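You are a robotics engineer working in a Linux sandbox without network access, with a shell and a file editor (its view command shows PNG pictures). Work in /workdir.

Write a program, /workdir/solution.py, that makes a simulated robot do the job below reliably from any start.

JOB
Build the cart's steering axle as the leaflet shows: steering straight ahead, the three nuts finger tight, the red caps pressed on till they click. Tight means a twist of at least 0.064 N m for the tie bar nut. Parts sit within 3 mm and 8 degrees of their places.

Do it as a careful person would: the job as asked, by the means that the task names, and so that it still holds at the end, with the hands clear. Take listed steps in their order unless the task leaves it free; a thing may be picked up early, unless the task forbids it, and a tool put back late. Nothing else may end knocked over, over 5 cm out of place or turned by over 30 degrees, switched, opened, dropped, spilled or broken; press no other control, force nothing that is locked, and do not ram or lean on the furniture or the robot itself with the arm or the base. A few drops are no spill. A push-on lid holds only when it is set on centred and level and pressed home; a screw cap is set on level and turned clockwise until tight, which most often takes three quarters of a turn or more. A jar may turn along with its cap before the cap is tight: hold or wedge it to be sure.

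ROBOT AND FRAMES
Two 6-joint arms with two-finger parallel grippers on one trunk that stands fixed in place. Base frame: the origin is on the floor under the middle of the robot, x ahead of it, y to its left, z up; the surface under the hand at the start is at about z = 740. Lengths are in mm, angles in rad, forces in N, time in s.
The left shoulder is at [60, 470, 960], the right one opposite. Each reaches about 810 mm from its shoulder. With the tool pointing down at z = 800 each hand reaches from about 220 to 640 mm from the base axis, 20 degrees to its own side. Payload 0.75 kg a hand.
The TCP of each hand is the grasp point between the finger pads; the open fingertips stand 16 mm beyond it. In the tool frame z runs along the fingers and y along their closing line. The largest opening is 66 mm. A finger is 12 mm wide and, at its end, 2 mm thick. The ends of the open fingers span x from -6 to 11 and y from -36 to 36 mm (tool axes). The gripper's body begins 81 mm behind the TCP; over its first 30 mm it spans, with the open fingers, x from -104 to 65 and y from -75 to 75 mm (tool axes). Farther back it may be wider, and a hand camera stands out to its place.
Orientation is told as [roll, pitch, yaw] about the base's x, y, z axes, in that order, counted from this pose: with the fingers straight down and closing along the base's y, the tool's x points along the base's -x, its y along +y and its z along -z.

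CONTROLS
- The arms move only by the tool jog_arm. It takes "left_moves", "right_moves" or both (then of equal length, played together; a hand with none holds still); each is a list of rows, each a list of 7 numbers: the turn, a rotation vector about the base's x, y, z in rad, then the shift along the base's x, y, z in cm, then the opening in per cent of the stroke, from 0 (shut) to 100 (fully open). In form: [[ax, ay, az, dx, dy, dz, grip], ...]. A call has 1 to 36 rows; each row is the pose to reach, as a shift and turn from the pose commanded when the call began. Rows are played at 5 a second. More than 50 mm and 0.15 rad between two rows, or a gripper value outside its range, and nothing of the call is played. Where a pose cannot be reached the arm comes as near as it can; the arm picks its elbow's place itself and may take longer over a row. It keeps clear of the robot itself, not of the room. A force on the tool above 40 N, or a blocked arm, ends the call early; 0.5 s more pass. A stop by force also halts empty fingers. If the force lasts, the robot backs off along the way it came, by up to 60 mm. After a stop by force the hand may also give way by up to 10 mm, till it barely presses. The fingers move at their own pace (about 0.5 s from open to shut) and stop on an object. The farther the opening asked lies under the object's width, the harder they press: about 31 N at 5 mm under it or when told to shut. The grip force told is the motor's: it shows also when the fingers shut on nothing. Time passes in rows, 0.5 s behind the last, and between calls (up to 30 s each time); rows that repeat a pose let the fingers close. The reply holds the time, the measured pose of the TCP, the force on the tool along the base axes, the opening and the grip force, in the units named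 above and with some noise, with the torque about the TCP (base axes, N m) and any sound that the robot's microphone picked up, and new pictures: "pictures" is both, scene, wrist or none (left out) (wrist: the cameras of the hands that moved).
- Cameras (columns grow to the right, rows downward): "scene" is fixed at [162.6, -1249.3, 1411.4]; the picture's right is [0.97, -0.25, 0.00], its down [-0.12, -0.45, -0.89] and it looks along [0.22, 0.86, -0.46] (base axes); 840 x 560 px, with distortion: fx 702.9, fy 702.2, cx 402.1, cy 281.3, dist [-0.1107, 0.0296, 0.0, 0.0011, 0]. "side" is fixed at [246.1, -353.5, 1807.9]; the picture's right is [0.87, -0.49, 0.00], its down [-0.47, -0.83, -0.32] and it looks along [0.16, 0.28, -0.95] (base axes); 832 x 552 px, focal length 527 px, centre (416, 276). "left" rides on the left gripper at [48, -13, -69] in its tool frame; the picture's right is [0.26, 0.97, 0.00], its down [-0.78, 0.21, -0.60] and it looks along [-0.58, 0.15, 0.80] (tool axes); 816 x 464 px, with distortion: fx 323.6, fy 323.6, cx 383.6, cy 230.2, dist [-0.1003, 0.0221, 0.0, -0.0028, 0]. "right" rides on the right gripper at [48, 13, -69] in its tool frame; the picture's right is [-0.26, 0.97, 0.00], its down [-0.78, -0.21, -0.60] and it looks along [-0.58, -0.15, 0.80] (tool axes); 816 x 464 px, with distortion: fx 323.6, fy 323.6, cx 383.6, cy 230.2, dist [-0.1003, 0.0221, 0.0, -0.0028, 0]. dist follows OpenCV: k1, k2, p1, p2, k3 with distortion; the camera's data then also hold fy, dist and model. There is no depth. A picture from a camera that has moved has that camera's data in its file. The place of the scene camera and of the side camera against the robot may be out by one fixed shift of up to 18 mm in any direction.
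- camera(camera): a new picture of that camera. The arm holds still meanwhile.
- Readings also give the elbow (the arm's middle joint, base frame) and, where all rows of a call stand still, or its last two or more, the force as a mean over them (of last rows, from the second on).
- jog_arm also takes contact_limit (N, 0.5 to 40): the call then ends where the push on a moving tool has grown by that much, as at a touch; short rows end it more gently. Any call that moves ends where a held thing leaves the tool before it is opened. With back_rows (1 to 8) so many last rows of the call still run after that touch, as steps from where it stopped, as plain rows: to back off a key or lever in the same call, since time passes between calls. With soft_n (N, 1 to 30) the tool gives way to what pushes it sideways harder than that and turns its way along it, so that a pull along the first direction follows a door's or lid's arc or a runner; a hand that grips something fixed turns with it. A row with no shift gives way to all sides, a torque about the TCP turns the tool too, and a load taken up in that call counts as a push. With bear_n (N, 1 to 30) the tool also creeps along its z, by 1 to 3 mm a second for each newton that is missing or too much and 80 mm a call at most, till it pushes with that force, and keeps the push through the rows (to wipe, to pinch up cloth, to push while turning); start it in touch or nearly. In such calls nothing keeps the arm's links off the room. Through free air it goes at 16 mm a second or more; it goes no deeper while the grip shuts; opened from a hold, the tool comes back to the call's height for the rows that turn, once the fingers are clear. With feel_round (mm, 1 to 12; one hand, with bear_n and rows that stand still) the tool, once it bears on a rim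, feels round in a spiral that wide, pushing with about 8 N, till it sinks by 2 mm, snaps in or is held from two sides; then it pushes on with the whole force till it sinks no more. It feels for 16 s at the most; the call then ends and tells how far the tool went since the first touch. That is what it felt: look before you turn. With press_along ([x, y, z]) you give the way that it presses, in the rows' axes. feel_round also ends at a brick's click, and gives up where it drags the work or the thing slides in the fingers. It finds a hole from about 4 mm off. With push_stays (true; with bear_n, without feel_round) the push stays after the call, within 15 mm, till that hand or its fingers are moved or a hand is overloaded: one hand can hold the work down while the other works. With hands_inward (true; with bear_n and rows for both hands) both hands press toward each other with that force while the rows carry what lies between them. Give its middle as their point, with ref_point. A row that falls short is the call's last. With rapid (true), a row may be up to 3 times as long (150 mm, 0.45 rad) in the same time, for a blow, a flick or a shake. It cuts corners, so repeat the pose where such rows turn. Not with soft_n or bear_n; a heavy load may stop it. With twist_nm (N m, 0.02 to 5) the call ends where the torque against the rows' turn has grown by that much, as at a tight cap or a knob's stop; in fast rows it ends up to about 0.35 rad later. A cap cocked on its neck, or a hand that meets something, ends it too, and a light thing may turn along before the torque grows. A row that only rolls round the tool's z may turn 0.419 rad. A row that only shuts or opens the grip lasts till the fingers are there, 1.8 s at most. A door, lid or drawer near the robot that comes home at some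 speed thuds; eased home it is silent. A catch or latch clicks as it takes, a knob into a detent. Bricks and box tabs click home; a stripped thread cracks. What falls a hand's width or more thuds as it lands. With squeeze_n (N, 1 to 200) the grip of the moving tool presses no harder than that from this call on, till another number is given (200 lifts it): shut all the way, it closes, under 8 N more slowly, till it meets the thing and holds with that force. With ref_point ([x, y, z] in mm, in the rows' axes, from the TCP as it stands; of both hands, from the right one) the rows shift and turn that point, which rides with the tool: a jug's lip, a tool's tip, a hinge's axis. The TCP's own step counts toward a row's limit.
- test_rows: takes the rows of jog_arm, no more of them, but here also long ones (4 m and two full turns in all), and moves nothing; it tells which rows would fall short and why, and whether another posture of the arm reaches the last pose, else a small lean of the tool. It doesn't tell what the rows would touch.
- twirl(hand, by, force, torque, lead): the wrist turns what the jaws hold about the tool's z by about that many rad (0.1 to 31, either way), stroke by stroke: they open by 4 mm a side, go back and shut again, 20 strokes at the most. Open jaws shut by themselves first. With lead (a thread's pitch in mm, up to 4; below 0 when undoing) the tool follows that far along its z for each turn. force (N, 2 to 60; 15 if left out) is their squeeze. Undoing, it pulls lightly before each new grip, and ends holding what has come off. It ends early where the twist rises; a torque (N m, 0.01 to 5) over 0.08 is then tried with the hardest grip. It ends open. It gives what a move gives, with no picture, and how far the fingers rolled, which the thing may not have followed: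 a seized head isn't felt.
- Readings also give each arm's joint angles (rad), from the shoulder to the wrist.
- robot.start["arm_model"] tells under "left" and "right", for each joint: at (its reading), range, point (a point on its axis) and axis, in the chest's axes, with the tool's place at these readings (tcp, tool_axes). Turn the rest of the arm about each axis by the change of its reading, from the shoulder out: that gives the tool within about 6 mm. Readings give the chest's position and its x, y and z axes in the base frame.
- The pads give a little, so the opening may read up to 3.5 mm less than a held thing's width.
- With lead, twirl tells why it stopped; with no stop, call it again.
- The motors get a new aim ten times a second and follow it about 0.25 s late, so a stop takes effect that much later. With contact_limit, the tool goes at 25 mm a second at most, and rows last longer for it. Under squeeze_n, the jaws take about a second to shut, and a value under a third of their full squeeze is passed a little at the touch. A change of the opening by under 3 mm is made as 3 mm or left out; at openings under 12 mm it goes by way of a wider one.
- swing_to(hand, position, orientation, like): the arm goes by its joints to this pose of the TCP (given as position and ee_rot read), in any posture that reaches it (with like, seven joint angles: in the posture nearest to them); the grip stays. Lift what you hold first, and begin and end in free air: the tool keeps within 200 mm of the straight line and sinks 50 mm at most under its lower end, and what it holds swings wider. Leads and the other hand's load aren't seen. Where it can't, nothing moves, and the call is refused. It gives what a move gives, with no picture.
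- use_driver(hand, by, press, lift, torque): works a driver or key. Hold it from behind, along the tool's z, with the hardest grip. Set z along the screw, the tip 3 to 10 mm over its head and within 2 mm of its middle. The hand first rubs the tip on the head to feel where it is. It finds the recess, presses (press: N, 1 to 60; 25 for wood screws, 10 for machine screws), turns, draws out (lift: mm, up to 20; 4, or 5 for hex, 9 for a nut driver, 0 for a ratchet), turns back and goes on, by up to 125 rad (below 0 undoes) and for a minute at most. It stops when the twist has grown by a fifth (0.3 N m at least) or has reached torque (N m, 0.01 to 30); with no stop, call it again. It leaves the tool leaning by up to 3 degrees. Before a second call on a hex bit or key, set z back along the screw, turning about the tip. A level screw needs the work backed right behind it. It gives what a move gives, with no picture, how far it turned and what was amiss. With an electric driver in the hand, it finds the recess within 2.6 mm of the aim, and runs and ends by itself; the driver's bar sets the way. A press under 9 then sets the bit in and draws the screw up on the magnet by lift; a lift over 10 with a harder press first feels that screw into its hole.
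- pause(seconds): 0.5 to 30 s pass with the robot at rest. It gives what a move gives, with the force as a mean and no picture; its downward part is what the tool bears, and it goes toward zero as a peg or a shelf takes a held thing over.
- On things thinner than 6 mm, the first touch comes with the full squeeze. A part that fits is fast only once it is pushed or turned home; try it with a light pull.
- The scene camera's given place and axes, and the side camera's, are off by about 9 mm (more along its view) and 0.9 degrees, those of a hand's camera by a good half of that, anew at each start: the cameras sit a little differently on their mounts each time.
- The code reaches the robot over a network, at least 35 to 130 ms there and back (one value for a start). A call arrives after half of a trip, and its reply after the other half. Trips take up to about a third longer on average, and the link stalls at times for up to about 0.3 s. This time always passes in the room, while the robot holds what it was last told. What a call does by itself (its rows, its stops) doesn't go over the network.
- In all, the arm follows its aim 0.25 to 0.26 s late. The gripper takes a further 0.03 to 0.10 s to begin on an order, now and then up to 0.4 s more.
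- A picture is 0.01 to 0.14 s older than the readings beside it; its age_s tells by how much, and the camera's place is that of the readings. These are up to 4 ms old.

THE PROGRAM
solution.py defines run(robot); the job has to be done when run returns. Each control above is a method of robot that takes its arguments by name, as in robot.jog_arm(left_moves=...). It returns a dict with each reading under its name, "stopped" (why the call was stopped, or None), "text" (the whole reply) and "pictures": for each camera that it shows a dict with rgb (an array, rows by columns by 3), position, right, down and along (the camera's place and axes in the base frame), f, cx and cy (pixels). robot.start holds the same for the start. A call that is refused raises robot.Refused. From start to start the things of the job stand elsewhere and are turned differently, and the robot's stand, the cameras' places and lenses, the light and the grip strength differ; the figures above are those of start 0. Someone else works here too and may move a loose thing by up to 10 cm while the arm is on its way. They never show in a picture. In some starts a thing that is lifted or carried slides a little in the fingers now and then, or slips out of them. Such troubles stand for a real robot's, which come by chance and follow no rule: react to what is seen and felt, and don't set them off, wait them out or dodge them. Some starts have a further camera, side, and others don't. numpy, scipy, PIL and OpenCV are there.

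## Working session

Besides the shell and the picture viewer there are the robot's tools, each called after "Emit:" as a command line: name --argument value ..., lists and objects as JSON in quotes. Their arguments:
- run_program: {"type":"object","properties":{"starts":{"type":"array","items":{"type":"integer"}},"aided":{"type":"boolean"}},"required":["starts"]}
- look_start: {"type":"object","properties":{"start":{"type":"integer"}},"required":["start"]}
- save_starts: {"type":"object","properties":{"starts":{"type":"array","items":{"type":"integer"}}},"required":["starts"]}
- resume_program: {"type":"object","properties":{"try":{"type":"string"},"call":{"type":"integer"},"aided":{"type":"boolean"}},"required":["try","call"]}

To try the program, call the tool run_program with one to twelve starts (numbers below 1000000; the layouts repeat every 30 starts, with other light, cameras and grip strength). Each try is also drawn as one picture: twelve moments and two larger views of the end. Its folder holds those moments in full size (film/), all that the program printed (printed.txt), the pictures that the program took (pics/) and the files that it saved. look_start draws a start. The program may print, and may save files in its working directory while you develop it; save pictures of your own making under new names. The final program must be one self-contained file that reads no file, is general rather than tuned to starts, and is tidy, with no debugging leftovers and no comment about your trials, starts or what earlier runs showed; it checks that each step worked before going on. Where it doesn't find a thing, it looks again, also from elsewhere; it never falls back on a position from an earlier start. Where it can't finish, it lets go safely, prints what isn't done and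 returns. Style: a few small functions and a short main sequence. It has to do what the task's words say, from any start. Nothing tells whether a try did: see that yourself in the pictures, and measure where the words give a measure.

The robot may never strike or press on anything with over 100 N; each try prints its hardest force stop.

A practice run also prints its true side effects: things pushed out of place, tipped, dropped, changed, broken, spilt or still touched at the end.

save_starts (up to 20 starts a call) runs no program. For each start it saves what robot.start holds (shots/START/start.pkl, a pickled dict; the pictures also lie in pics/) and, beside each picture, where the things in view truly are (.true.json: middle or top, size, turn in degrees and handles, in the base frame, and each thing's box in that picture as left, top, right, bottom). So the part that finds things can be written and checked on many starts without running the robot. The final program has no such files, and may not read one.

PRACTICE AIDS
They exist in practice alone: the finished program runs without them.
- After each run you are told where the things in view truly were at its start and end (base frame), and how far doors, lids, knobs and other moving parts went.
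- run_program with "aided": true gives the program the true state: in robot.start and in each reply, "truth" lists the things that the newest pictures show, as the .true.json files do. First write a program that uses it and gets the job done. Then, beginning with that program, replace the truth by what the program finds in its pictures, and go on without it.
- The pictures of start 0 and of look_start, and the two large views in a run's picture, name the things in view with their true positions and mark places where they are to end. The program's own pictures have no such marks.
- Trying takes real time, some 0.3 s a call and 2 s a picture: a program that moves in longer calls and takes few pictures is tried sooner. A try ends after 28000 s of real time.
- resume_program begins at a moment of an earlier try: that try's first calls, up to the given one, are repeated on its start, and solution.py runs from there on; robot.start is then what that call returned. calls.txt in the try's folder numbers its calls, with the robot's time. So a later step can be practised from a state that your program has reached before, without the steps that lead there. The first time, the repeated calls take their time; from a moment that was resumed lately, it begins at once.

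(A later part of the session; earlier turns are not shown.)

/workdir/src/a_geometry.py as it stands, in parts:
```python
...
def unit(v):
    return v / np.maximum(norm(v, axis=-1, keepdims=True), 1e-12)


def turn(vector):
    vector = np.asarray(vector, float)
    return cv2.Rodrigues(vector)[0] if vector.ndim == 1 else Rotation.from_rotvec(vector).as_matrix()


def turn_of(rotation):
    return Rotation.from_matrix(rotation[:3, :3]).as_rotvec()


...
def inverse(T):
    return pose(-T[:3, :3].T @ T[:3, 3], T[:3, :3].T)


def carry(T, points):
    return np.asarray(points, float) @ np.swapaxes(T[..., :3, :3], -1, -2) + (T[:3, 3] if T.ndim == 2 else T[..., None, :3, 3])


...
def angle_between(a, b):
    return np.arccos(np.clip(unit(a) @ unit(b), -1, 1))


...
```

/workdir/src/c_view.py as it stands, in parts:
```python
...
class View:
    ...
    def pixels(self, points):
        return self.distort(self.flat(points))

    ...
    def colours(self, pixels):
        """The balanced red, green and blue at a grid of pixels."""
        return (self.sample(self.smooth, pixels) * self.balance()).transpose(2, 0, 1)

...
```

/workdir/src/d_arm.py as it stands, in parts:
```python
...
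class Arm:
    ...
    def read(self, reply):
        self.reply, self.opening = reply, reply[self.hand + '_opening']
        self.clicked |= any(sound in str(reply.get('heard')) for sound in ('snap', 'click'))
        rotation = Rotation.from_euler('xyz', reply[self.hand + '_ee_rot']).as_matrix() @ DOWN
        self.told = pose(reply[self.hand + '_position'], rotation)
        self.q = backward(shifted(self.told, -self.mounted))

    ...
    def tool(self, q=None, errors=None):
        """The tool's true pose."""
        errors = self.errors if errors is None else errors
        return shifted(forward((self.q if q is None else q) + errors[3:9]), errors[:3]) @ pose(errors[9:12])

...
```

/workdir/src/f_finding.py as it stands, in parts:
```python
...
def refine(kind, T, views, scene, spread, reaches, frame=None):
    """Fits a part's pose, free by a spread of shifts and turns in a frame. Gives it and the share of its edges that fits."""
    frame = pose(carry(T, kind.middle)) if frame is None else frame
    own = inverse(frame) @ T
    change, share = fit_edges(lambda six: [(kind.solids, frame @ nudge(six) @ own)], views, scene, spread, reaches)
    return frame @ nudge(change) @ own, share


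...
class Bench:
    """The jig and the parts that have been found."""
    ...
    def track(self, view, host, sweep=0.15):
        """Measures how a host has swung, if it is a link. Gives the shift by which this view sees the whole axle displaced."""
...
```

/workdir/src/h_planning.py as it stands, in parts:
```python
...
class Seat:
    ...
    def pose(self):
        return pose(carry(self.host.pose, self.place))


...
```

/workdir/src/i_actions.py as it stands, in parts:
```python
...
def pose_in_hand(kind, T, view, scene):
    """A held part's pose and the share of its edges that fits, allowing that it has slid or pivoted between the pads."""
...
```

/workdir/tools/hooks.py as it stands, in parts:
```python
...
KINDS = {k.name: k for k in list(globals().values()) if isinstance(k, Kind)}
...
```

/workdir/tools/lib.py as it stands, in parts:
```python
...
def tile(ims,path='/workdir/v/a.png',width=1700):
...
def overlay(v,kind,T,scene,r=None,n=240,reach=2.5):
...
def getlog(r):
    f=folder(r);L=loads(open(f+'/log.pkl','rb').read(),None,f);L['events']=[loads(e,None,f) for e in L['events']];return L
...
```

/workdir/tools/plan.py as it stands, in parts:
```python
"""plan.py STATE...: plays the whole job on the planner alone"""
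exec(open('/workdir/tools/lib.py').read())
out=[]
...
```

View /workdir/v/a.png

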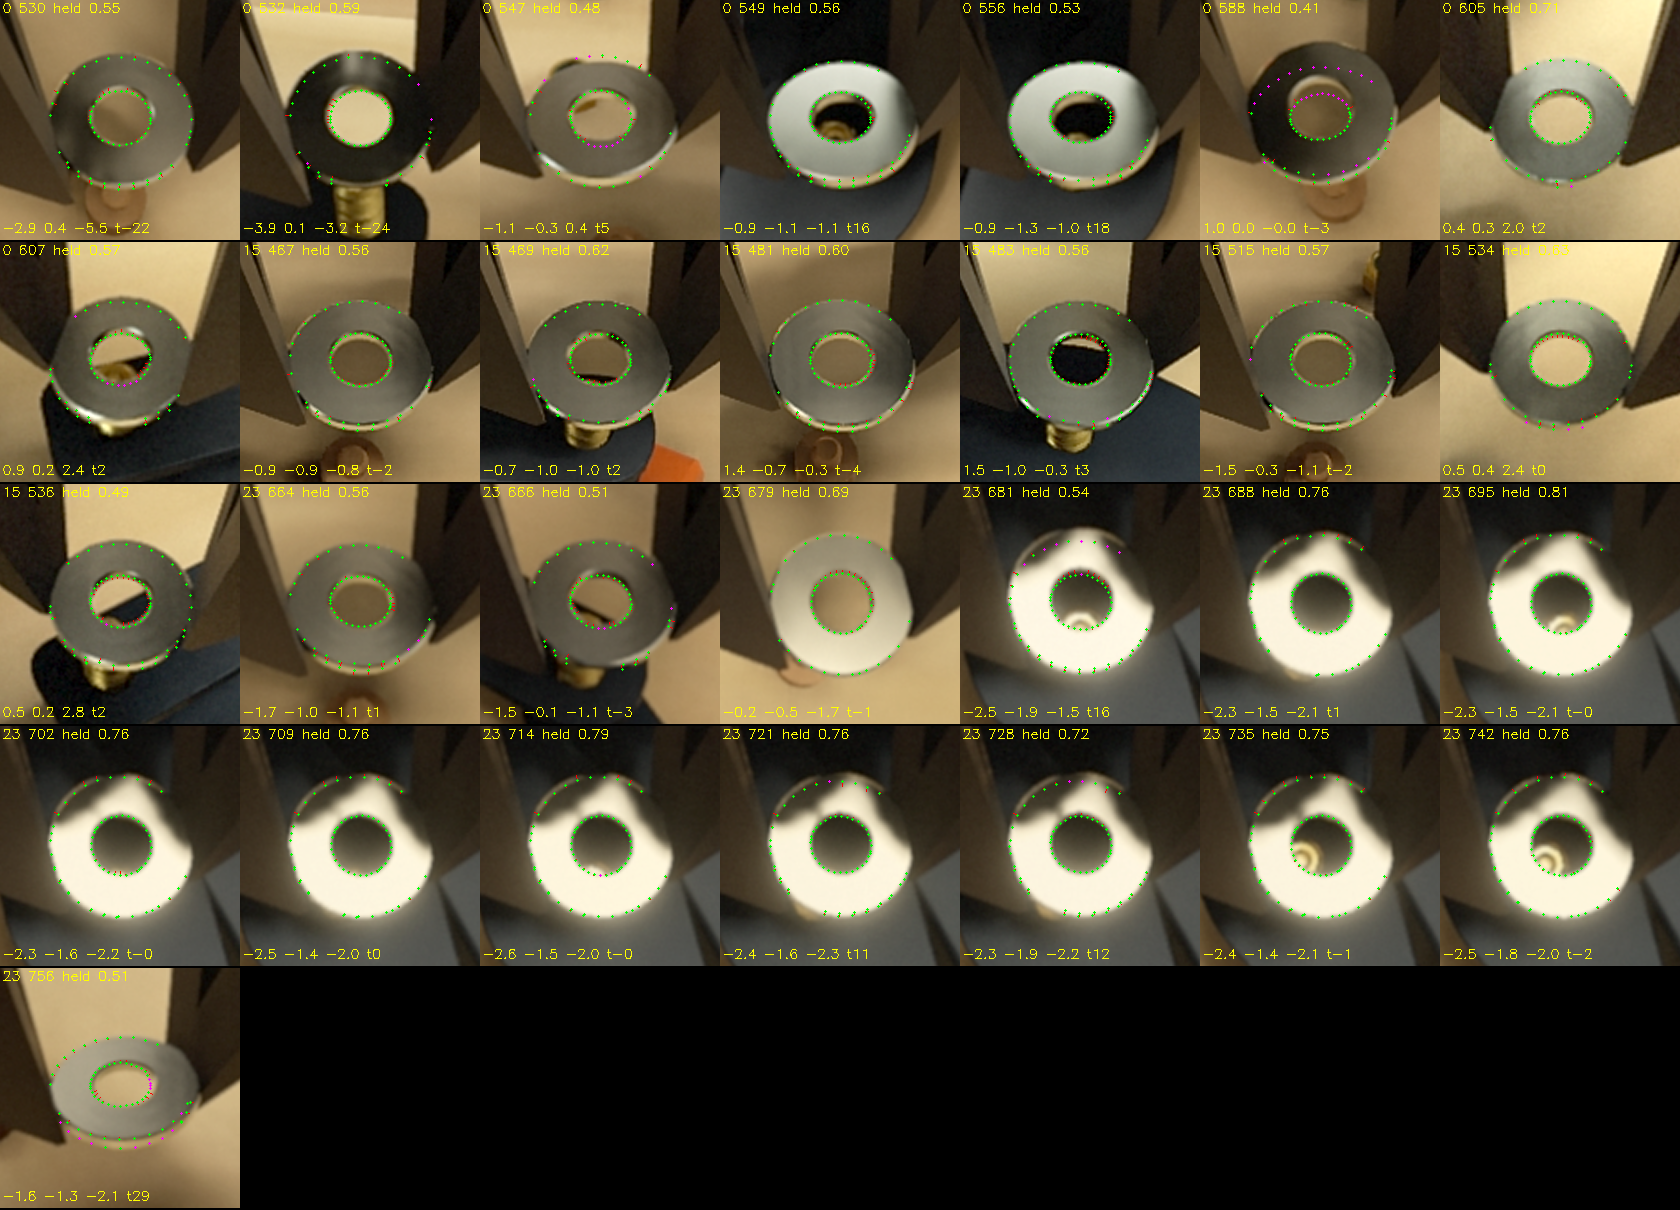

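```bash
cd /workdir; cat > /tmp/t6.py <<'E'
exec(open('/workdir/tools/lib.py').read())
ims=[];K=[KINDS[k] for k in sys.argv[1].split(',')];step=int(sys.argv[3]) if len(sys.argv)>3 else 1;n=0
for s in sys.argv[2].split(','):
  for e in getlog(f'024_start{s}')['events']:
    if e[1] in('held',) and e[2] in K and len(ims)<54:
        n+=1
        if n%step: continue
        _,tag,kind,T,(v,),parts,i=e;scene=[(JIG,np.eye(4))]+[(p.kind.solids,p.pose) for j,p in enumerate(parts) if j!=i]
        F=v.tool@pose(PAD);T2,share=pose_in_hand(kind,T,v,scene);h=inverse(F)@T2
        txt='%.1f %.1f %.1f t%.0f'%(*(carry(h,kind.middle)-carry(inverse(F)@T,kind.middle)),np.degrees(turn_of(inverse(F)@T2@inverse(T)@F)[1]))
        im=overlay(v,kind,T2,scene,r=1.7*kind.radius if kind.turns>1 else kind.radius,n=186);cv2.putText(im,f'{s} {e[0]} {tag} {share:.2f}',(2,12),0,.45,(0,255,255));cv2.putText(im,txt,(2,180),0,.45,(0,255,255));ims.append(im)
tile(ims)
E
time python3 /tmp/t6.py "thrust collar,spacer,red cap,nut" 0,15,23,11,13,24 4
```

```text
real	0m7.460s
user	0m6.636s
sys	0m0.325s
```

View /workdir/v/a.png

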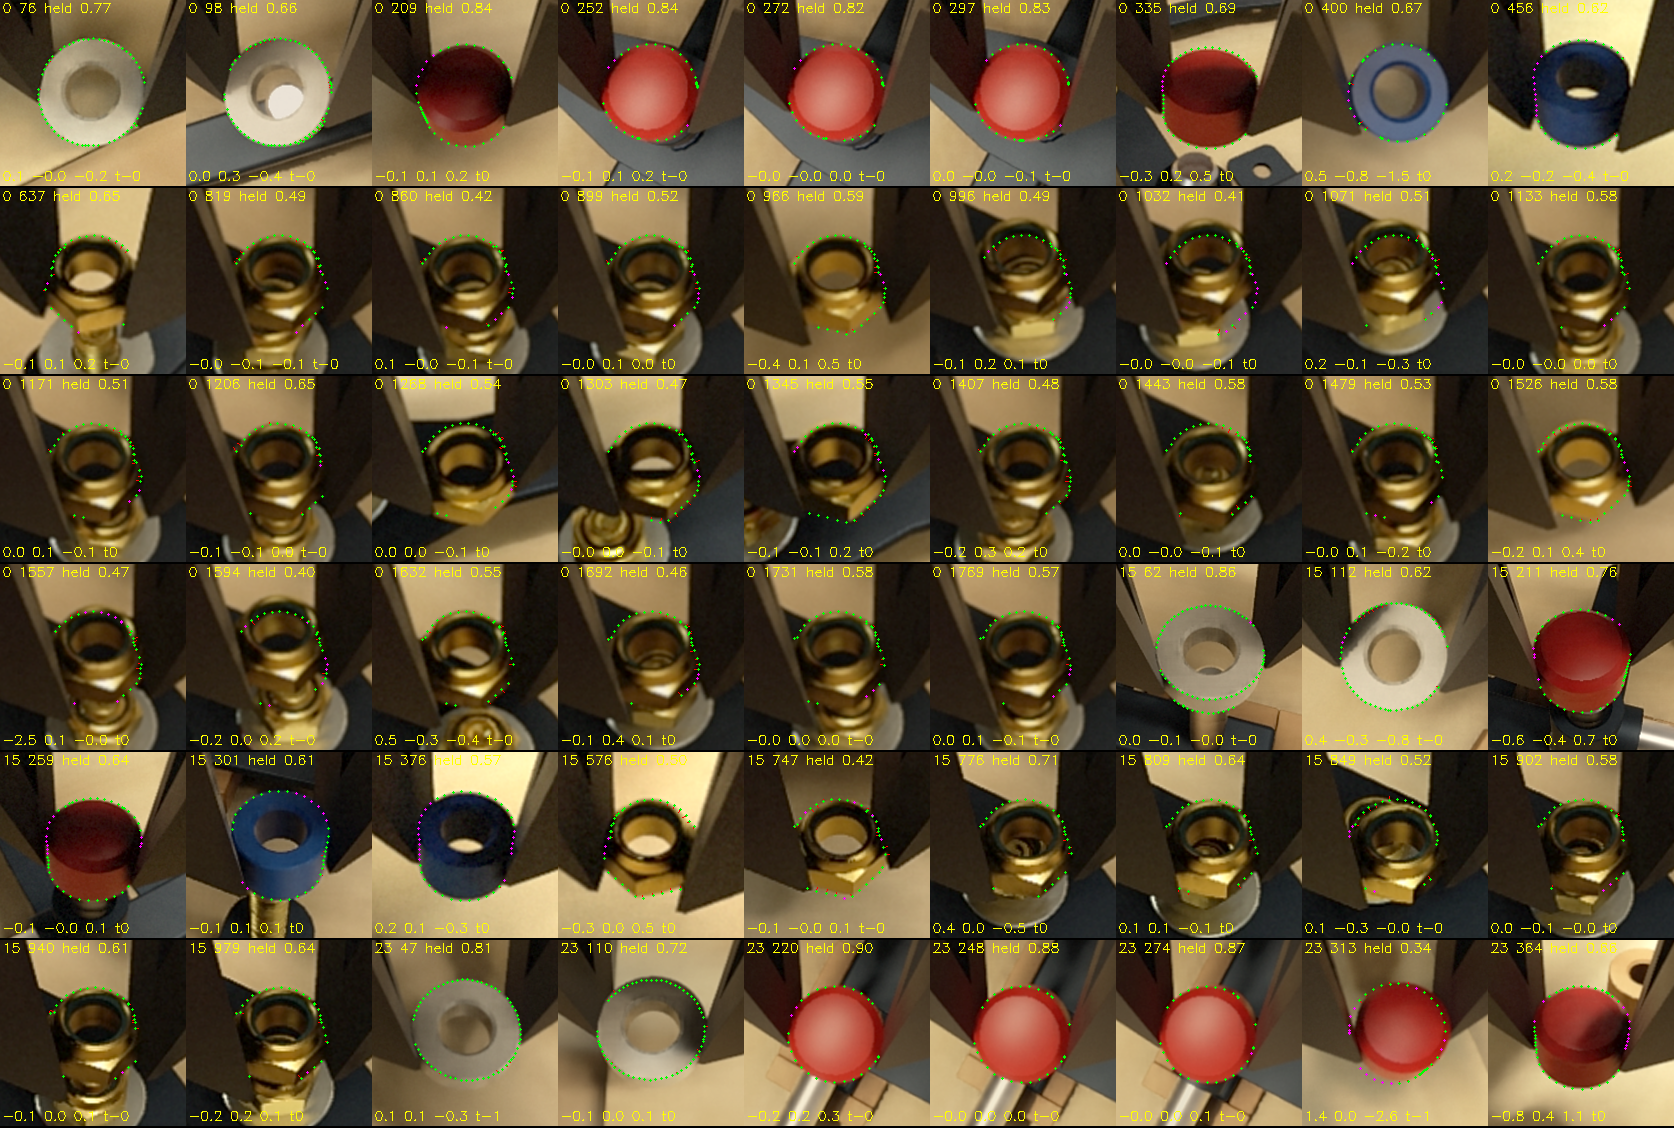

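```bash
cd /workdir; grep -h "real s" runs/024_*/printed.txt; grep -n -E "nut taken|stroke|Trying|tighten|pull|MARK" runs/024_start0/printed.txt | awk -F'[' '{print}' | cut -c1-170 | sed -n '/MARK nut/,$p' | head -120
```

```text
real s 5887 cpu s 233
real s 472 cpu s 85
real s 570 cpu s 82
real s 3856 cpu s 222
real s 2093 cpu s 174
real s 1344 cpu s 163
real s 705 cpu s 92
real s 680 cpu s 102
423:[612 1170s] MARK nut
431:[627 1204s] MARK nut
441:[644 1238s] pull 10 [-1.54  1.58  1.8 ] [1.2, -0.2, -5.1] 12.2
443:[648 1243s] MARK tighten
444:[648 1243s] tighten left lean 0 bend 0.95
446:[653 1254s] nut taken [-1.11  1.7  -0.73  0.34  0.35  0.04] opening 13.9 height 7.3
447:[654 1258s] stroke False 4.68 True 13.9 [1.4, -1.1, 4.4] [-0.03, 0.06, 0.01] []
449:[661 1269s] nut taken [ 0.99  1.01 -0.08  0.06 -0.29  0.01] opening 13.9 height 6.4
450:[662 1272s] stroke False 5.23 True 13.9 [-0.2, 0.8, -0.3] [-0.05, 0.11, 0.02] []
452:[668 1282s] nut taken [ 1.3  -0.27  0.2   0.01 -0.12 -0.02] opening 13.9 height 5.3
453:[669 1286s] stroke False 5.23 True 13.9 [-1.1, 0.7, 2.2] [-0.08, 0.06, 0.03] []
455:[675 1296s] nut taken [ 0.78  0.68  0.38 -0.08 -0.11  0.19] opening 13.9 height 4.3
456:[676 1299s] stroke False 5.24 True 13.9 [-1.8, 1.6, 3.0] [-0.11, -0.03, 0.0] []
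458:[683 1311s] nut taken [ 0.85 -0.37  0.19 -0.58 -0.54  0.06] opening 13.8 height 3.2
459:[684 1314s] stroke False 5.22 True 13.7 [-2.1, 3.3, -5.4] [0.12, 0.0, 0.0] []
461:[690 1325s] nut taken [ 0.1   1.28 -1.23  0.12  0.19  0.15] opening 13.7 height 2.2
462:[691 1328s] stroke False 5.21 True 12.2 [-4.2, 3.8, 3.4] [-0.15, -0.13, 0.08] []
464:[702 1344s] nut taken [ 1.49  0.07  2.05 -0.35 -0.84 -0.01] opening 12.2 height 1.2
466:[704 1351s] stroke False 4.13 False 12.2 [-2.9, 1.4, 1.2] [-0.13, -0.13, 0.07] []
468:[713 1364s] nut taken [ 2.13 -0.81  1.96 -0.7  -0.7   0.29] opening 12.1 height 0.3
470:[715 1366s] stroke True 0.03 False 12.1 [0.0, -0.6, -2.6] [0.04, 0.03, 0.04] []
489:[734 1402s] MARK nut
499:[749 1431s] pull 10 [-2.22 -0.57  3.66] [-2.3, -0.8, -12.4] 12.0
501:[753 1437s] MARK tighten
502:[753 1437s] tighten right lean 0 bend 0.87
504:[763 1453s] nut taken [  8.55 -10.41   0.65  -0.5    0.26  -1.79] opening 0.0 height 7.3
506:[771 1464s] nut taken [ 0.36  0.05  1.16 -0.13 -0.07 -0.12] opening 12.2 height 7.3
507:[772 1467s] stroke False 4.6 True 12.2 [-4.4, -3.9, 2.6] [0.05, 0.03, 0.02] []
509:[778 1477s] nut taken [-0.82 -0.37 -3.2  -0.04  0.22  0.09] opening 0.0 height 6.4
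511:[784 1485s] nut taken [-0.12 -0.96 -1.01 -0.01  0.1   0.03] opening 0.0 height 6.4
513:[794 1497s] nut taken [ 0.76  1.31  0.59  0.14 -0.36 -0.12] opening 0.0 height 6.4
515:[802 1506s] nut taken [ 0.15  0.23  0.7   0.12 -0.21 -0.06] opening 0.0 height 6.4
516:Trying again, as the nut is not on its stud.
518:[805 1512s] MARK nut
528:[826 1559s] pull 10 [-4.46  2.69  4.21] [3.7, 3.5, -2.2] 12.0
529:[827 1560s] pull 15 [-5.72  1.86  6.3 ] [1.3, 1.5, -2.5] 12.0
534:[837 1578s] pull 10 [-0.26 -6.39  3.9 ] [0.4, 1.0, -2.9] 12.0
535:[838 1579s] pull 15 [-0.13 -5.57 10.82] [3.2, 1.3, -0.9] 12.0
540:[848 1597s] pull 10 [-4.13  0.43  3.85] [0.1, 0.2, -2.7] 12.0
541:[849 1598s] pull 15 [-4.4   0.02  8.45] [1.2, -0.1, -2.1] 12.0
546:[856 1612s] pull 10 [-1.33 -0.32  6.72] [-0.2, 0.1, -2.3] 12.0
547:[857 1613s] pull 15 [-1.29 -0.52 12.13] [0.4, 0.5, -1.3] 12.0
552:[865 1629s] pull 10 [ 0.35 -0.08  6.75] [2.5, 2.1, -1.9] 12.0
553:[866 1630s] pull 15 [-0.31 -0.6  10.35] [0.3, 0.9, -2.7] 12.0
558:[876 1647s] pull 10 [-1.44 -1.52  6.31] [2.6, 2.3, -1.8] 12.0
559:[877 1648s] pull 15 [-2.1  -2.13 11.12] [1.7, 0.7, -2.0] 12.0
564:[886 1664s] pull 10 [-2.15  1.62  5.75] [1.5, 0.3, -1.6] 12.0
565:[887 1665s] pull 15 [-2.32  1.21 11.05] [0.5, 1.1, -2.0] 12.0
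570:[896 1682s] pull 10 [-1.12 -0.51  9.52] [4.9, 3.8, -0.8] 12.0
575:[905 1698s] pull 10 [0.43 0.4  5.6 ] [4.5, 4.0, -0.7] 12.0
576:[906 1699s] pull 15 [0.25 0.2  8.22] [1.9, 1.4, -1.3] 12.0
581:[916 1717s] pull 10 [0.93 0.51 7.72] [2.1, 1.5, -1.7] 12.0
586:[924 1732s] pull 10 [-1.24  0.43  6.88] [0.5, 1.5, -1.6] 12.0
587:[925 1733s] pull 15 [-1.51  0.01 10.76] [0.6, 0.4, -1.9] 12.0
592:[935 1751s] pull 10 [-1.89  4.65  9.85] [3.0, 2.6, -1.5] 12.0
593:Trying again, as the nut does not go on its pin.
605:[956 1791s] MARK nut
615:[975 1832s] pull 10 [-0.34 -0.5   6.03] [1.4, 1.5, -1.8] 12.0
616:[976 1832s] pull 15 [-0.91 -0.91 10.44] [1.4, 0.8, -2.0] 12.0
621:[983 1847s] pull 10 [-0.93 -0.55  7.98] [-0.2, -0.2, -1.9] 12.0
626:[993 1865s] pull 10 [0.64 1.82 8.63] [0.3, 1.2, -1.5] 12.1
631:[1001 1880s] pull 10 [1.65 1.58 7.88] [-0.7, 0.5, -1.3] 12.1
636:[1009 1896s] pull 10 [0.75 1.72 7.04] [-0.8, 0.3, -2.1] 12.0
637:[1010 1897s] pull 15 [ 0.78  1.52 11.76] [3.9, 3.0, -1.5] 12.0
642:[1018 1912s] pull 10 [-1.04 -0.64  5.38] [-0.3, 0.2, -1.7] 12.0
643:[1019 1914s] pull 15 [-0.82 -0.84 10.6 ] [2.0, 1.3, -1.8] 12.0
648:[1029 1931s] pull 10 [ 0.25 -0.68  8.16] [2.9, 3.3, -2.3] 12.0
653:[1039 1949s] pull 10 [-0.63 -0.44  8.07] [0.6, -0.1, -2.5] 12.0
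658:[1047 1964s] pull 10 [-0.83 -0.08  5.96] [1.4, 0.4, -2.8] 12.0
659:[1048 1965s] pull 15 [ 0.69  1.24 12.48] [0.1, 0.2, -2.0] 12.0
664:[1056 1980s] pull 10 [-1.43 -0.22  5.3 ] [0.6, -0.8, -2.4] 12.0
665:[1057 1982s] pull 15 [-0.72  0.58 10.  ] [1.4, 1.9, -2.0] 12.0
670:[1067 1999s] pull 10 [-1.92 -2.14  6.68] [2.1, 1.1, -1.0] 12.0
671:[1068 2000s] pull 15 [-2.1  -2.24 10.59] [0.5, 0.7, -2.9] 12.0
676:[1078 2017s] pull 10 [ 0.26 -2.4   4.74] [0.8, 0.5, -1.2] 12.0
677:[1079 2018s] pull 15 [-0.41 -2.09 12.36] [3.4, 3.0, -0.8] 12.0
678:Trying again, as the nut does not go on its pin.
690:[1100 2058s] MARK nut
700:[1119 2099s] pull 10 [ 0.47 -0.3   8.44] [-0.1, 0.3, -2.3] 12.0
705:[1129 2116s] pull 10 [-1.54 -1.23  6.21] [1.2, 1.5, -2.2] 12.0
706:[1130 2117s] pull 15 [-1.09 -1.03 12.82] [3.6, 3.2, -1.3] 12.0
711:[1139 2134s] pull 10 [-1.14 -0.54  7.19] [2.7, 1.5, -1.2] 12.0
712:[1140 2135s] pull 15 [-0.2  -0.81 10.85] [1.1, 1.8, -1.5] 12.1
717:[1150 2153s] pull 10 [ 0.49 -1.11  7.23] [1.5, 2.2, -1.9] 12.0
718:[1151 2154s] pull 15 [ 0.4  -0.1  13.64] [3.0, 3.7, -1.6] 12.0
723:[1161 2171s] pull 10 [-0.02  1.6   9.63] [0.9, 0.3, -1.7] 12.0
728:[1168 2185s] pull 10 [-0.21  0.22  8.07] [0.6, -1.0, -1.6] 12.0
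733:[1178 2203s] pull 10 [ 0.38 -0.61  8.44] [-0.3, 1.3, -2.1] 12.0
738:[1186 2218s] pull 10 [-0.77  0.62 10.55] [3.3, 2.2, -1.4] 12.0
743:[1193 2233s] pull 10 [-0.62 -1.65  8.08] [0.2, -0.2, -1.5] 12.0
748:[1203 2251s] pull 10 [0.16 0.52 8.46] [0.9, 0.9, -2.6] 12.0
753:[1213 2268s] pull 10 [-1.23 -1.04  9.59] [2.7, 2.4, -0.5] 12.0
758:[1222 2285s] pull 10 [ 0.64  2.87 10.9 ] [0.1, -0.1, -1.7] 12.0
759:Trying again, as the nut does not go on its pin.
765:[1242 2320s] MARK nut
775:[1265 2364s] pull 10 [-0.23 -0.8   7.25] [0.8, 0.6, -2.0] 12.2
776:[1266 2365s] pull 15 [-0.31  0.1  11.55] [0.9, 0.2, -2.7] 12.2
781:[1273 2378s] pull 10 [ 0.55 -1.19  8.15] [4.1, 3.5, -1.0] 12.2
786:[1283 2394s] pull 10 [ 0.05 -0.7   9.01] [0.1, -0.3, -1.9] 12.2
791:[1293 2410s] pull 10 [-1.04  0.62 13.96] [-2.4, -1.3, -1.3] 12.2
796:[1301 2424s] pull 10 [-1.58  0.25 13.75] [-0.8, -0.1, 0.4] 12.2
801:[1311 2439s] pull 10 [-2.   -2.68  6.8 ] [0.0, 2.1, -0.5] 12.2
802:[1312 2440s] pull 15 [-2.54 -1.39 13.63] [6.7, 5.2, -0.5] 12.2
807:[1322 2456s] pull 10 [-1.62 -0.48 12.63] [2.3, 3.1, -0.7] 12.1
812:[1332 2471s] pull 10 [ 4.13  1.13 24.06] [-5.2, -3.8, 0.0] 12.1
817:[1342 2487s] pull 10 [-1.84 -3.52  2.47] [2.4, 3.3, -1.0] 12.1
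818:[1343 2489s] pull 15 [-1.72 -3.28  9.89] [5.2, 4.1, -0.1] 12.1
823:[1353 2504s] pull 10 [-0.87 -2.04  5.91] [2.5, 2.8, -1.6] 12.1
824:[1354 2505s] pull 15 [-2.06 -2.64  9.56] [1.0, 0.7, -2.7] 12.1
829:[1364 2522s] pull 10 [-0.72 -1.61  8.08] [6.1, 5.6, -1.4] 12.1
834:[1374 2537s] pull 10 [ 0.76 -4.63  6.11] [0.2, 1.7, -2.2] 12.1
835:[1375 2539s] pull 15 [-0.8  -3.56 10.83] [0.2, -0.1, -2.3] 12.1
836:Trying again, as the nut does not go on its pin.
850:[1396 2575s] MARK nut
860:[1411 2609s] pull 10 [-0.55  1.86 10.3 ] [3.4, 2.1, -0.5] 12.1
865:[1421 2626s] pull 10 [ 0.36 -0.7  10.15] [0.7, 0.9, -2.3] 12.0
870:[1431 2643s] pull 10 [-0.53 -1.06  9.7 ] [4.2, 3.5, -1.6] 12.0
875:[1440 2660s] pull 10 [0.86 0.01 7.55] [0.5, -0.3, -2.1] 12.0
880:[1449 2676s] pull 10 [1.03 3.42 9.52] [1.1, 1.0, -2.3] 12.0
885:[1457 2692s] pull 10 [-0.55  0.96  6.4 ] [2.5, 1.4, -1.5] 12.0
```

```bash
cd /workdir; cat tools/hooks.py; grep -n -E "nut taken|stroke|Trying|tighten|pull|MARK" runs/024_start15/printed.txt | cut -c1-170 | sed -n '/MARK nut/,$p' | head -70
```

```text
# ================= development hooks =================
import pickle as _pk, io as _io, base64 as _b64, zlib as _zl, time as _tm, traceback as _tb
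np.set_printoptions(precision=2, suppress=True, linewidth=200)
LOG = dict(views=[], calls=[], events=[])
CALLS = [CALL0]
class Counted:
    def __init__(s, r): s._r = r; s.start = r.start; s.Refused = r.Refused
    def __getattr__(s, n):
        f = getattr(s._r, n)
        def g(**k):
            o = f(**k); CALLS[0] += 1
            LOG['calls'].append((CALLS[0], n, k, {a: b for a, b in o.items() if a not in ('pictures',)}))
            if o.get('stopped') or any('out of reach' in a for a in o): say('CALL', n, o.get('stopped'), [a for a in o if 'out of reach' in a])
            for a in o:
                if not a.startswith(('left_', 'right_', 'left j', 'right j', 'chest', 'time_s', 'stopped', 'text', 'pictures', 'stops so far', 'truth', 'right joints allow', 'left joints allow')): say('KEY', a, o[a])
            return o
        return g
def say(*a): print(f'[{CALLS[0]} {LOG["calls"][-1][3]["time_s"] if LOG["calls"] else 0:.0f}s]', *a, flush=True)
_look0 = Arm.look
def _look(s):
    v = _look0(s); v.call, v.hand = CALLS[0], s.hand; LOG['views'].append(dumps(v)); return v
Arm.look = _look
KINDS = {k.name: k for k in list(globals().values()) if isinstance(k, Kind)}
def _new(name): return object.__new__(globals()[name])
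class _P(_pk.Pickler):
    def __init__(s, f, light): super().__init__(f); s.light = light
    def persistent_id(s, o):
        if o is _new: return ('new',)
        if isinstance(o, Kind): return ('kind', o.name)
        if isinstance(o, Counted): return ('robot',)
        if isinstance(o, View): return ('view', {k: v for k, v in o.__dict__.items() if k not in ('rgb', 'smooth', 'linear', 'fingers')})
    def reducer_override(s, o):
        for c, drop in ((Arm, ('robot', 'reply')), (Part, ()), (Seat, ()), (Bench, ('views',))):
            if isinstance(o, c): return _new, (c.__name__,), {k: v for k, v in o.__dict__.items() if k not in drop}
        return NotImplemented
Part.seat = None
Part.fast = False
def nut_truth(arm): return [(t['name'][-6:], t['centre'], t['yaw'], t['tilt']) for t in arm.reply.get('truth', []) if 'nut' in t['name'] and t['centre'][2] > 790]
Arm.lead = -SAG
Arm.clicked = False
Arm.shunned = ()
Arm.aims = []
def dumps(o):
    f = _io.BytesIO(); _P(f, True).dump(o); return f.getvalue()
def loads(b, robot=None, folder=None):
    class U(_pk.Unpickler):
        def persistent_load(s, p):
            if p[0] == 'kind': return KINDS[p[1]]
            if p[0] == 'robot': return robot
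            if p[0] == 'new': return _new
            o = object.__new__(dict(view=View, arm=Arm, part=Part, bench=Bench)[p[0]]); o.__dict__.update(p[1])
            if p[0] == 'arm':
                o.robot, o.load = robot, None
                if robot: o.read(robot.start)
            if p[0] == 'bench':
                o.views = []; o.beam = Part(BEAM, np.eye(4)); o.lost = np.zeros(3)
                for a, i in zip(o.arms, o.load): a.load = None if i is None else o.parts[i]
            if p[0] == 'view':
                o.signals = {}; o.fingers = [(FINGERS[side], o.tool @ pose(Y * side * o.opening / 2)) for side in FINGERS]
                o.__class__ = LazyView; o.folder = folder
            return o
    o = U(_io.BytesIO(b)).load()
    if isinstance(o, Bench):
        o.views = []
        for a in o.arms:
            a.robot = robot
            if robot: a.read(robot.start)
    return o
class LazyView(View):
    def __getattr__(s, n):
        if n not in ('rgb', 'smooth'): raise AttributeError(n)
        s.rgb = cv2.imread(picfile(s.folder, s.call, s.hand))[..., ::-1].copy(); s.smooth = cv2.GaussianBlur(s.rgb, (0, 0), 0.9)
        return s.__dict__[n]
def mark(bench, name):
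    say('MARK', name); open(f'state_{CALLS[0]:04d}.pkl', 'wb').write(dumps(bench))
def event(*a): LOG['events'].append(dumps((CALLS[0], *a)))
def resumed(robot):
    b = loads(_zl.decompress(_b64.b64decode(STATE)), robot)
    if 'fixup' in globals(): fixup(b)
    return b
_inner_run = run
def run(robot):
    try: _inner_run(Counted(robot))
    except BaseException: _tb.print_exc()
    finally: open('log.pkl', 'wb').write(dumps(LOG))
384:[541 1085s] MARK nut
392:[555 1118s] MARK nut
400:[568 1147s] MARK nut
410:[585 1180s] pull 10 [-0.42 -0.51  2.98] [3.1, -2.8, -5.8] 12.1
412:[589 1186s] MARK tighten
413:[589 1186s] tighten left lean 0 bend 0.83
415:[595 1198s] nut taken [ 0.83 -0.46  0.52 -0.44 -0.68 -0.04] opening 14.1 height 7.3
416:[596 1202s] stroke False 4.66 True 14.1 [2.9, -2.0, -0.3] [-0.1, 0.03, 0.02] [('ar nut', [471.0, 108.0, 816.0], 23.0, 1)]
418:[603 1213s] nut taken [-0.23  1.13 -1.56  0.12  0.1  -0.41] opening 14.1 height 6.4
419:[604 1216s] stroke False 5.21 True 14.1 [0.3, -1.3, 6.0] [-0.14, -0.03, 0.0] [('ar nut', [470.0, 109.0, 814.0], 83.0, 1)]
421:[609 1226s] nut taken [ 0.18 -0.62  0.77 -0.25 -0.29  0.31] opening 14.1 height 5.3
422:[610 1229s] stroke False 5.23 True 14.1 [2.3, -1.4, 0.7] [-0.07, -0.01, 0.04] [('ar nut', [469.0, 110.0, 813.0], 143.0, 1)]
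424:[620 1244s] nut taken [-1.21  0.86 -0.66  0.    0.2   0.38] opening 14.1 height 4.3
425:[621 1247s] stroke False 5.23 True 14.1 [1.6, -1.2, 4.9] [-0.04, -0.05, 0.0] [('ar nut', [467.0, 111.0, 812.0], -157.0, 1)]
427:[626 1257s] nut taken [-0.62  0.06  0.69 -0.42 -0.2  -0.17] opening 14.1 height 3.3
428:[627 1260s] stroke False 5.22 True 13.9 [-2.1, 1.3, 0.8] [-0.11, 0.1, 0.05] [('ar nut', [468.0, 110.0, 811.0], -96.0, 1)]
430:[633 1270s] nut taken [ 0.61  0.02 -0.83 -0.34 -0.34 -0.01] opening 14.1 height 2.2
431:[634 1274s] stroke False 5.23 True 14.1 [0.4, -0.2, 4.5] [-0.05, 0.12, 0.07] [('ar nut', [468.0, 110.0, 810.0], -37.0, 1)]
433:[640 1284s] nut taken [ 0.38 -0.32  1.17 -0.53 -0.36 -0.03] opening 14.1 height 1.2
435:[642 1292s] stroke False 5.11 False 12.3 [-1.6, 2.2, 0.5] [-0.1, -0.19, 0.05] [('ar nut', [467.0, 111.0, 809.0], 61.0, 1)]
437:[648 1303s] nut taken [ 0.53 -0.57  0.64  0.1  -0.21  0.04] opening 12.3 height 0.2
439:[650 1305s] stroke True 0.04 False 12.3 [3.7, -2.8, 8.5] [0.03, 0.16, 0.06] [('ar nut', [471.0, 109.0, 809.0], 58.0, 1)]
458:[669 1339s] MARK nut
468:[684 1368s] pull 10 [-2.52 -1.51  1.94] [-0.1, 0.2, -5.4] 12.1
470:[688 1374s] MARK tighten
471:[688 1374s] tighten right lean 0 bend 0.98
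473:[692 1384s] nut taken [ 0.81 -0.31 -0.5  -0.41 -0.11 -0.01] opening 14.1 height 7.3
474:[693 1388s] stroke False 4.73 True 13.9 [0.8, 1.1, 4.6] [0.08, 0.01, -0.01] [('ar nut', [482.0, -20.0, 809.0], -48.0, 1)]
476:[700 1399s] nut taken [ 0.24 -1.13 -1.49  0.09 -0.08 -0.04] opening 0.0 height 6.4
478:[706 1407s] nut taken [-0.23  0.11 -0.21  0.04 -0.1  -0.02] opening 0.0 height 6.4
480:[712 1415s] nut taken [ 0.08 -0.66 -1.34 -0.12 -0.02 -0.26] opening 0.0 height 6.4
482:[719 1423s] nut taken [-1.25 -0.27 -2.61 -0.07  0.37 -0.05] opening 0.0 height 6.4
483:Trying again, as the nut is not on its stud.
485:[722 1429s] MARK nut
495:[756 1522s] pull 10 [-2.39 -3.04  2.21] [-1.1, -0.7, -1.4] 12.3
496:[757 1523s] pull 15 [-2.59 -3.7   4.07] [0.1, -0.3, -2.2] 12.3
501:[764 1538s] pull 10 [ 0.62 -0.07  7.37] [1.6, 0.4, -1.7] 12.3
502:[765 1539s] pull 15 [ 0.32 -0.19 10.78] [3.9, 1.7, -1.4] 12.3
507:[772 1554s] pull 10 [-0.57  0.22  7.23] [1.0, 0.4, -2.2] 12.3
508:[773 1555s] pull 15 [ 0.59  0.92 12.92] [5.1, 4.2, -0.7] 12.3
513:[780 1570s] pull 10 [-0.18  0.05  7.09] [-0.8, -0.1, -1.6] 12.3
514:[781 1571s] pull 15 [-0.38 -0.18 10.99] [1.3, 0.9, -2.5] 12.3
519:[788 1586s] pull 10 [-0.27 -0.33  6.69] [0.2, -0.6, -1.4] 12.3
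520:[789 1587s] pull 15 [-1.27 -0.28 11.26] [0.1, -0.3, -1.6] 12.3
525:[796 1601s] pull 10 [-0.59  0.67  5.58] [0.9, 0.3, -1.7] 12.3
526:[797 1602s] pull 15 [-1.09  0.25  9.98] [0.8, 0.0, -1.4] 12.3
531:[805 1618s] pull 10 [0.1  0.16 7.39] [0.0, -0.1, -2.0] 12.3
532:[806 1619s] pull 15 [-1.28 -0.69 12.96] [0.7, 0.4, -1.8] 12.3
537:[816 1637s] pull 10 [-0.89  0.07  7.6 ] [-0.1, 0.4, -2.0] 12.3
542:[826 1655s] pull 10 [ 0.72 -1.52  8.54] [-0.8, 0.1, -1.7] 12.3
547:[834 1670s] pull 10 [-0.88 -0.66  6.05] [2.4, 0.9, -1.2] 12.3
548:[835 1671s] pull 15 [-0.69 -0.38  9.75] [-0.4, 0.0, -1.1] 12.3
553:[845 1689s] pull 10 [ 0.31 -0.84  6.1 ] [0.4, -1.1, -2.2] 12.3
554:[846 1690s] pull 15 [ 0.5  -0.37 10.08] [0.4, -0.3, -1.8] 12.3
559:[854 1706s] pull 10 [ 0.21 -0.05  7.48] [-0.2, -0.3, -1.6] 12.3
560:[855 1707s] pull 15 [-1.27 -1.18 11.23] [3.2, 2.4, -1.2] 12.3
561:Trying again, as the nut does not go on its pin.
573:[875 1742s] MARK nut
583:[889 1770s] pull 10 [ 0.06 -1.44  5.49] [-0.1, 0.4, -1.8] 12.1
584:[890 1771s] pull 15 [-0.64 -1.47 10.3 ] [2.6, 2.8, -1.4] 12.1
589:[898 1787s] pull 10 [-0.87 -0.56  6.37] [1.1, 0.9, -2.1] 12.1
590:[899 1788s] pull 15 [-0.08 -0.09 11.51] [0.3, -0.3, -2.5] 12.1
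595:[908 1805s] pull 10 [-0.08  0.07  7.42] [1.1, 1.6, -1.5] 12.1
596:[909 1806s] pull 15 [-0.87 -0.48 12.61] [-0.1, -0.6, -2.9] 12.1
601:[917 1822s] pull 10 [-0.57 -0.45  6.28] [0.1, -0.5, -2.6] 12.1
602:[918 1822s] pull 15 [-0.48 -0.49 11.39] [0.0, 0.7, -1.1] 12.1
607:[927 1839s] pull 10 [-0.2  -0.16  7.  ] [0.3, 0.9, -1.7] 12.1
608:[928 1840s] pull 15 [-0.5  -0.19 12.41] [1.8, 0.0, -1.8] 12.1
613:[936 1856s] pull 10 [-0.17 -0.54  7.2 ] [0.0, 0.5, -2.3] 12.1
614:[937 1857s] pull 15 [ 0.12 -0.38 12.11] [-0.1, 0.3, -2.2] 12.1
```

```bash
cd /workdir; cat > /tmp/n1.py <<'E'
exec(open('/workdir/tools/lib.py').read())
say=lambda *a:None;event=lambda *a:None
ims=[]
for s,lo,hi in (('15',470,725),('0',540,805)):
  for e in getlog(f'024_start{s}')['events']:
    if e[1]=='track' and lo<=e[0]<=hi and e[2] in LINKS:
        _,tag,kind,T,(v,),parts,i=e
        if v.opening<21: continue
        b=Bench([]);b.parts=parts;host=parts[i]
        if norm(carry(v.tool,PAD)-carry(host.pose,(80,0,30)))>75: continue
        for p in parts:
            if p.seat and p.seat.host not in parts: p.seat.host=b.beam
        sh=b.track(v,host,0.6)
        nuts=[p for p in parts if p.kind is NUT and p.seat and p.seat.host is host]
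        scene=b.scene(nuts[0] if nuts else None)
        best=(None,-1)
        for h in (21,24,27):
          for yw in (0,.35,.7):
            T=pose(carry(host.pose,(80,0,h))+sh,turn(Z*yw))
            r=refine(NUT,T,[v],scene,[.5,.5,2,.01,.01,.2],(5,3,2))
            if r[1]>best[1]: best=r
        T=best[0]
        # colour at the flanks
        c=carry(host.pose,(80,0,0))+sh;side=unit(np.cross(c-v.eye,Z))
        prof=[]
        for z in range(21,36,2):
            P=np.array([[c+Z*z+side*sg*r for r in (5,5.4,5.8)] for sg in(-1,1)])
            prof.append((TESTS['brass'](*v.colours(v.pixels(P)))>0).mean())
        im=overlay(v,NUT,T,scene,r=20,n=186);cv2.putText(im,f'{s} {e[0]} {best[1]:.2f} h{T[2,3]-sh[2]-32.7-20:.1f}',(2,12),0,.45,(0,255,255))
        cv2.putText(im,''.join(str(int(p*9)) for p in prof)+' a%d'%np.degrees(angle_between(v.eye-c-25*Z,Z)),(2,180),0,.45,(0,255,255));ims.append(im)
tile(ims)
E
time python3 /tmp/n1.py
```

```text
real	0m27.497s
user	0m26.104s
sys	0m0.350s
```

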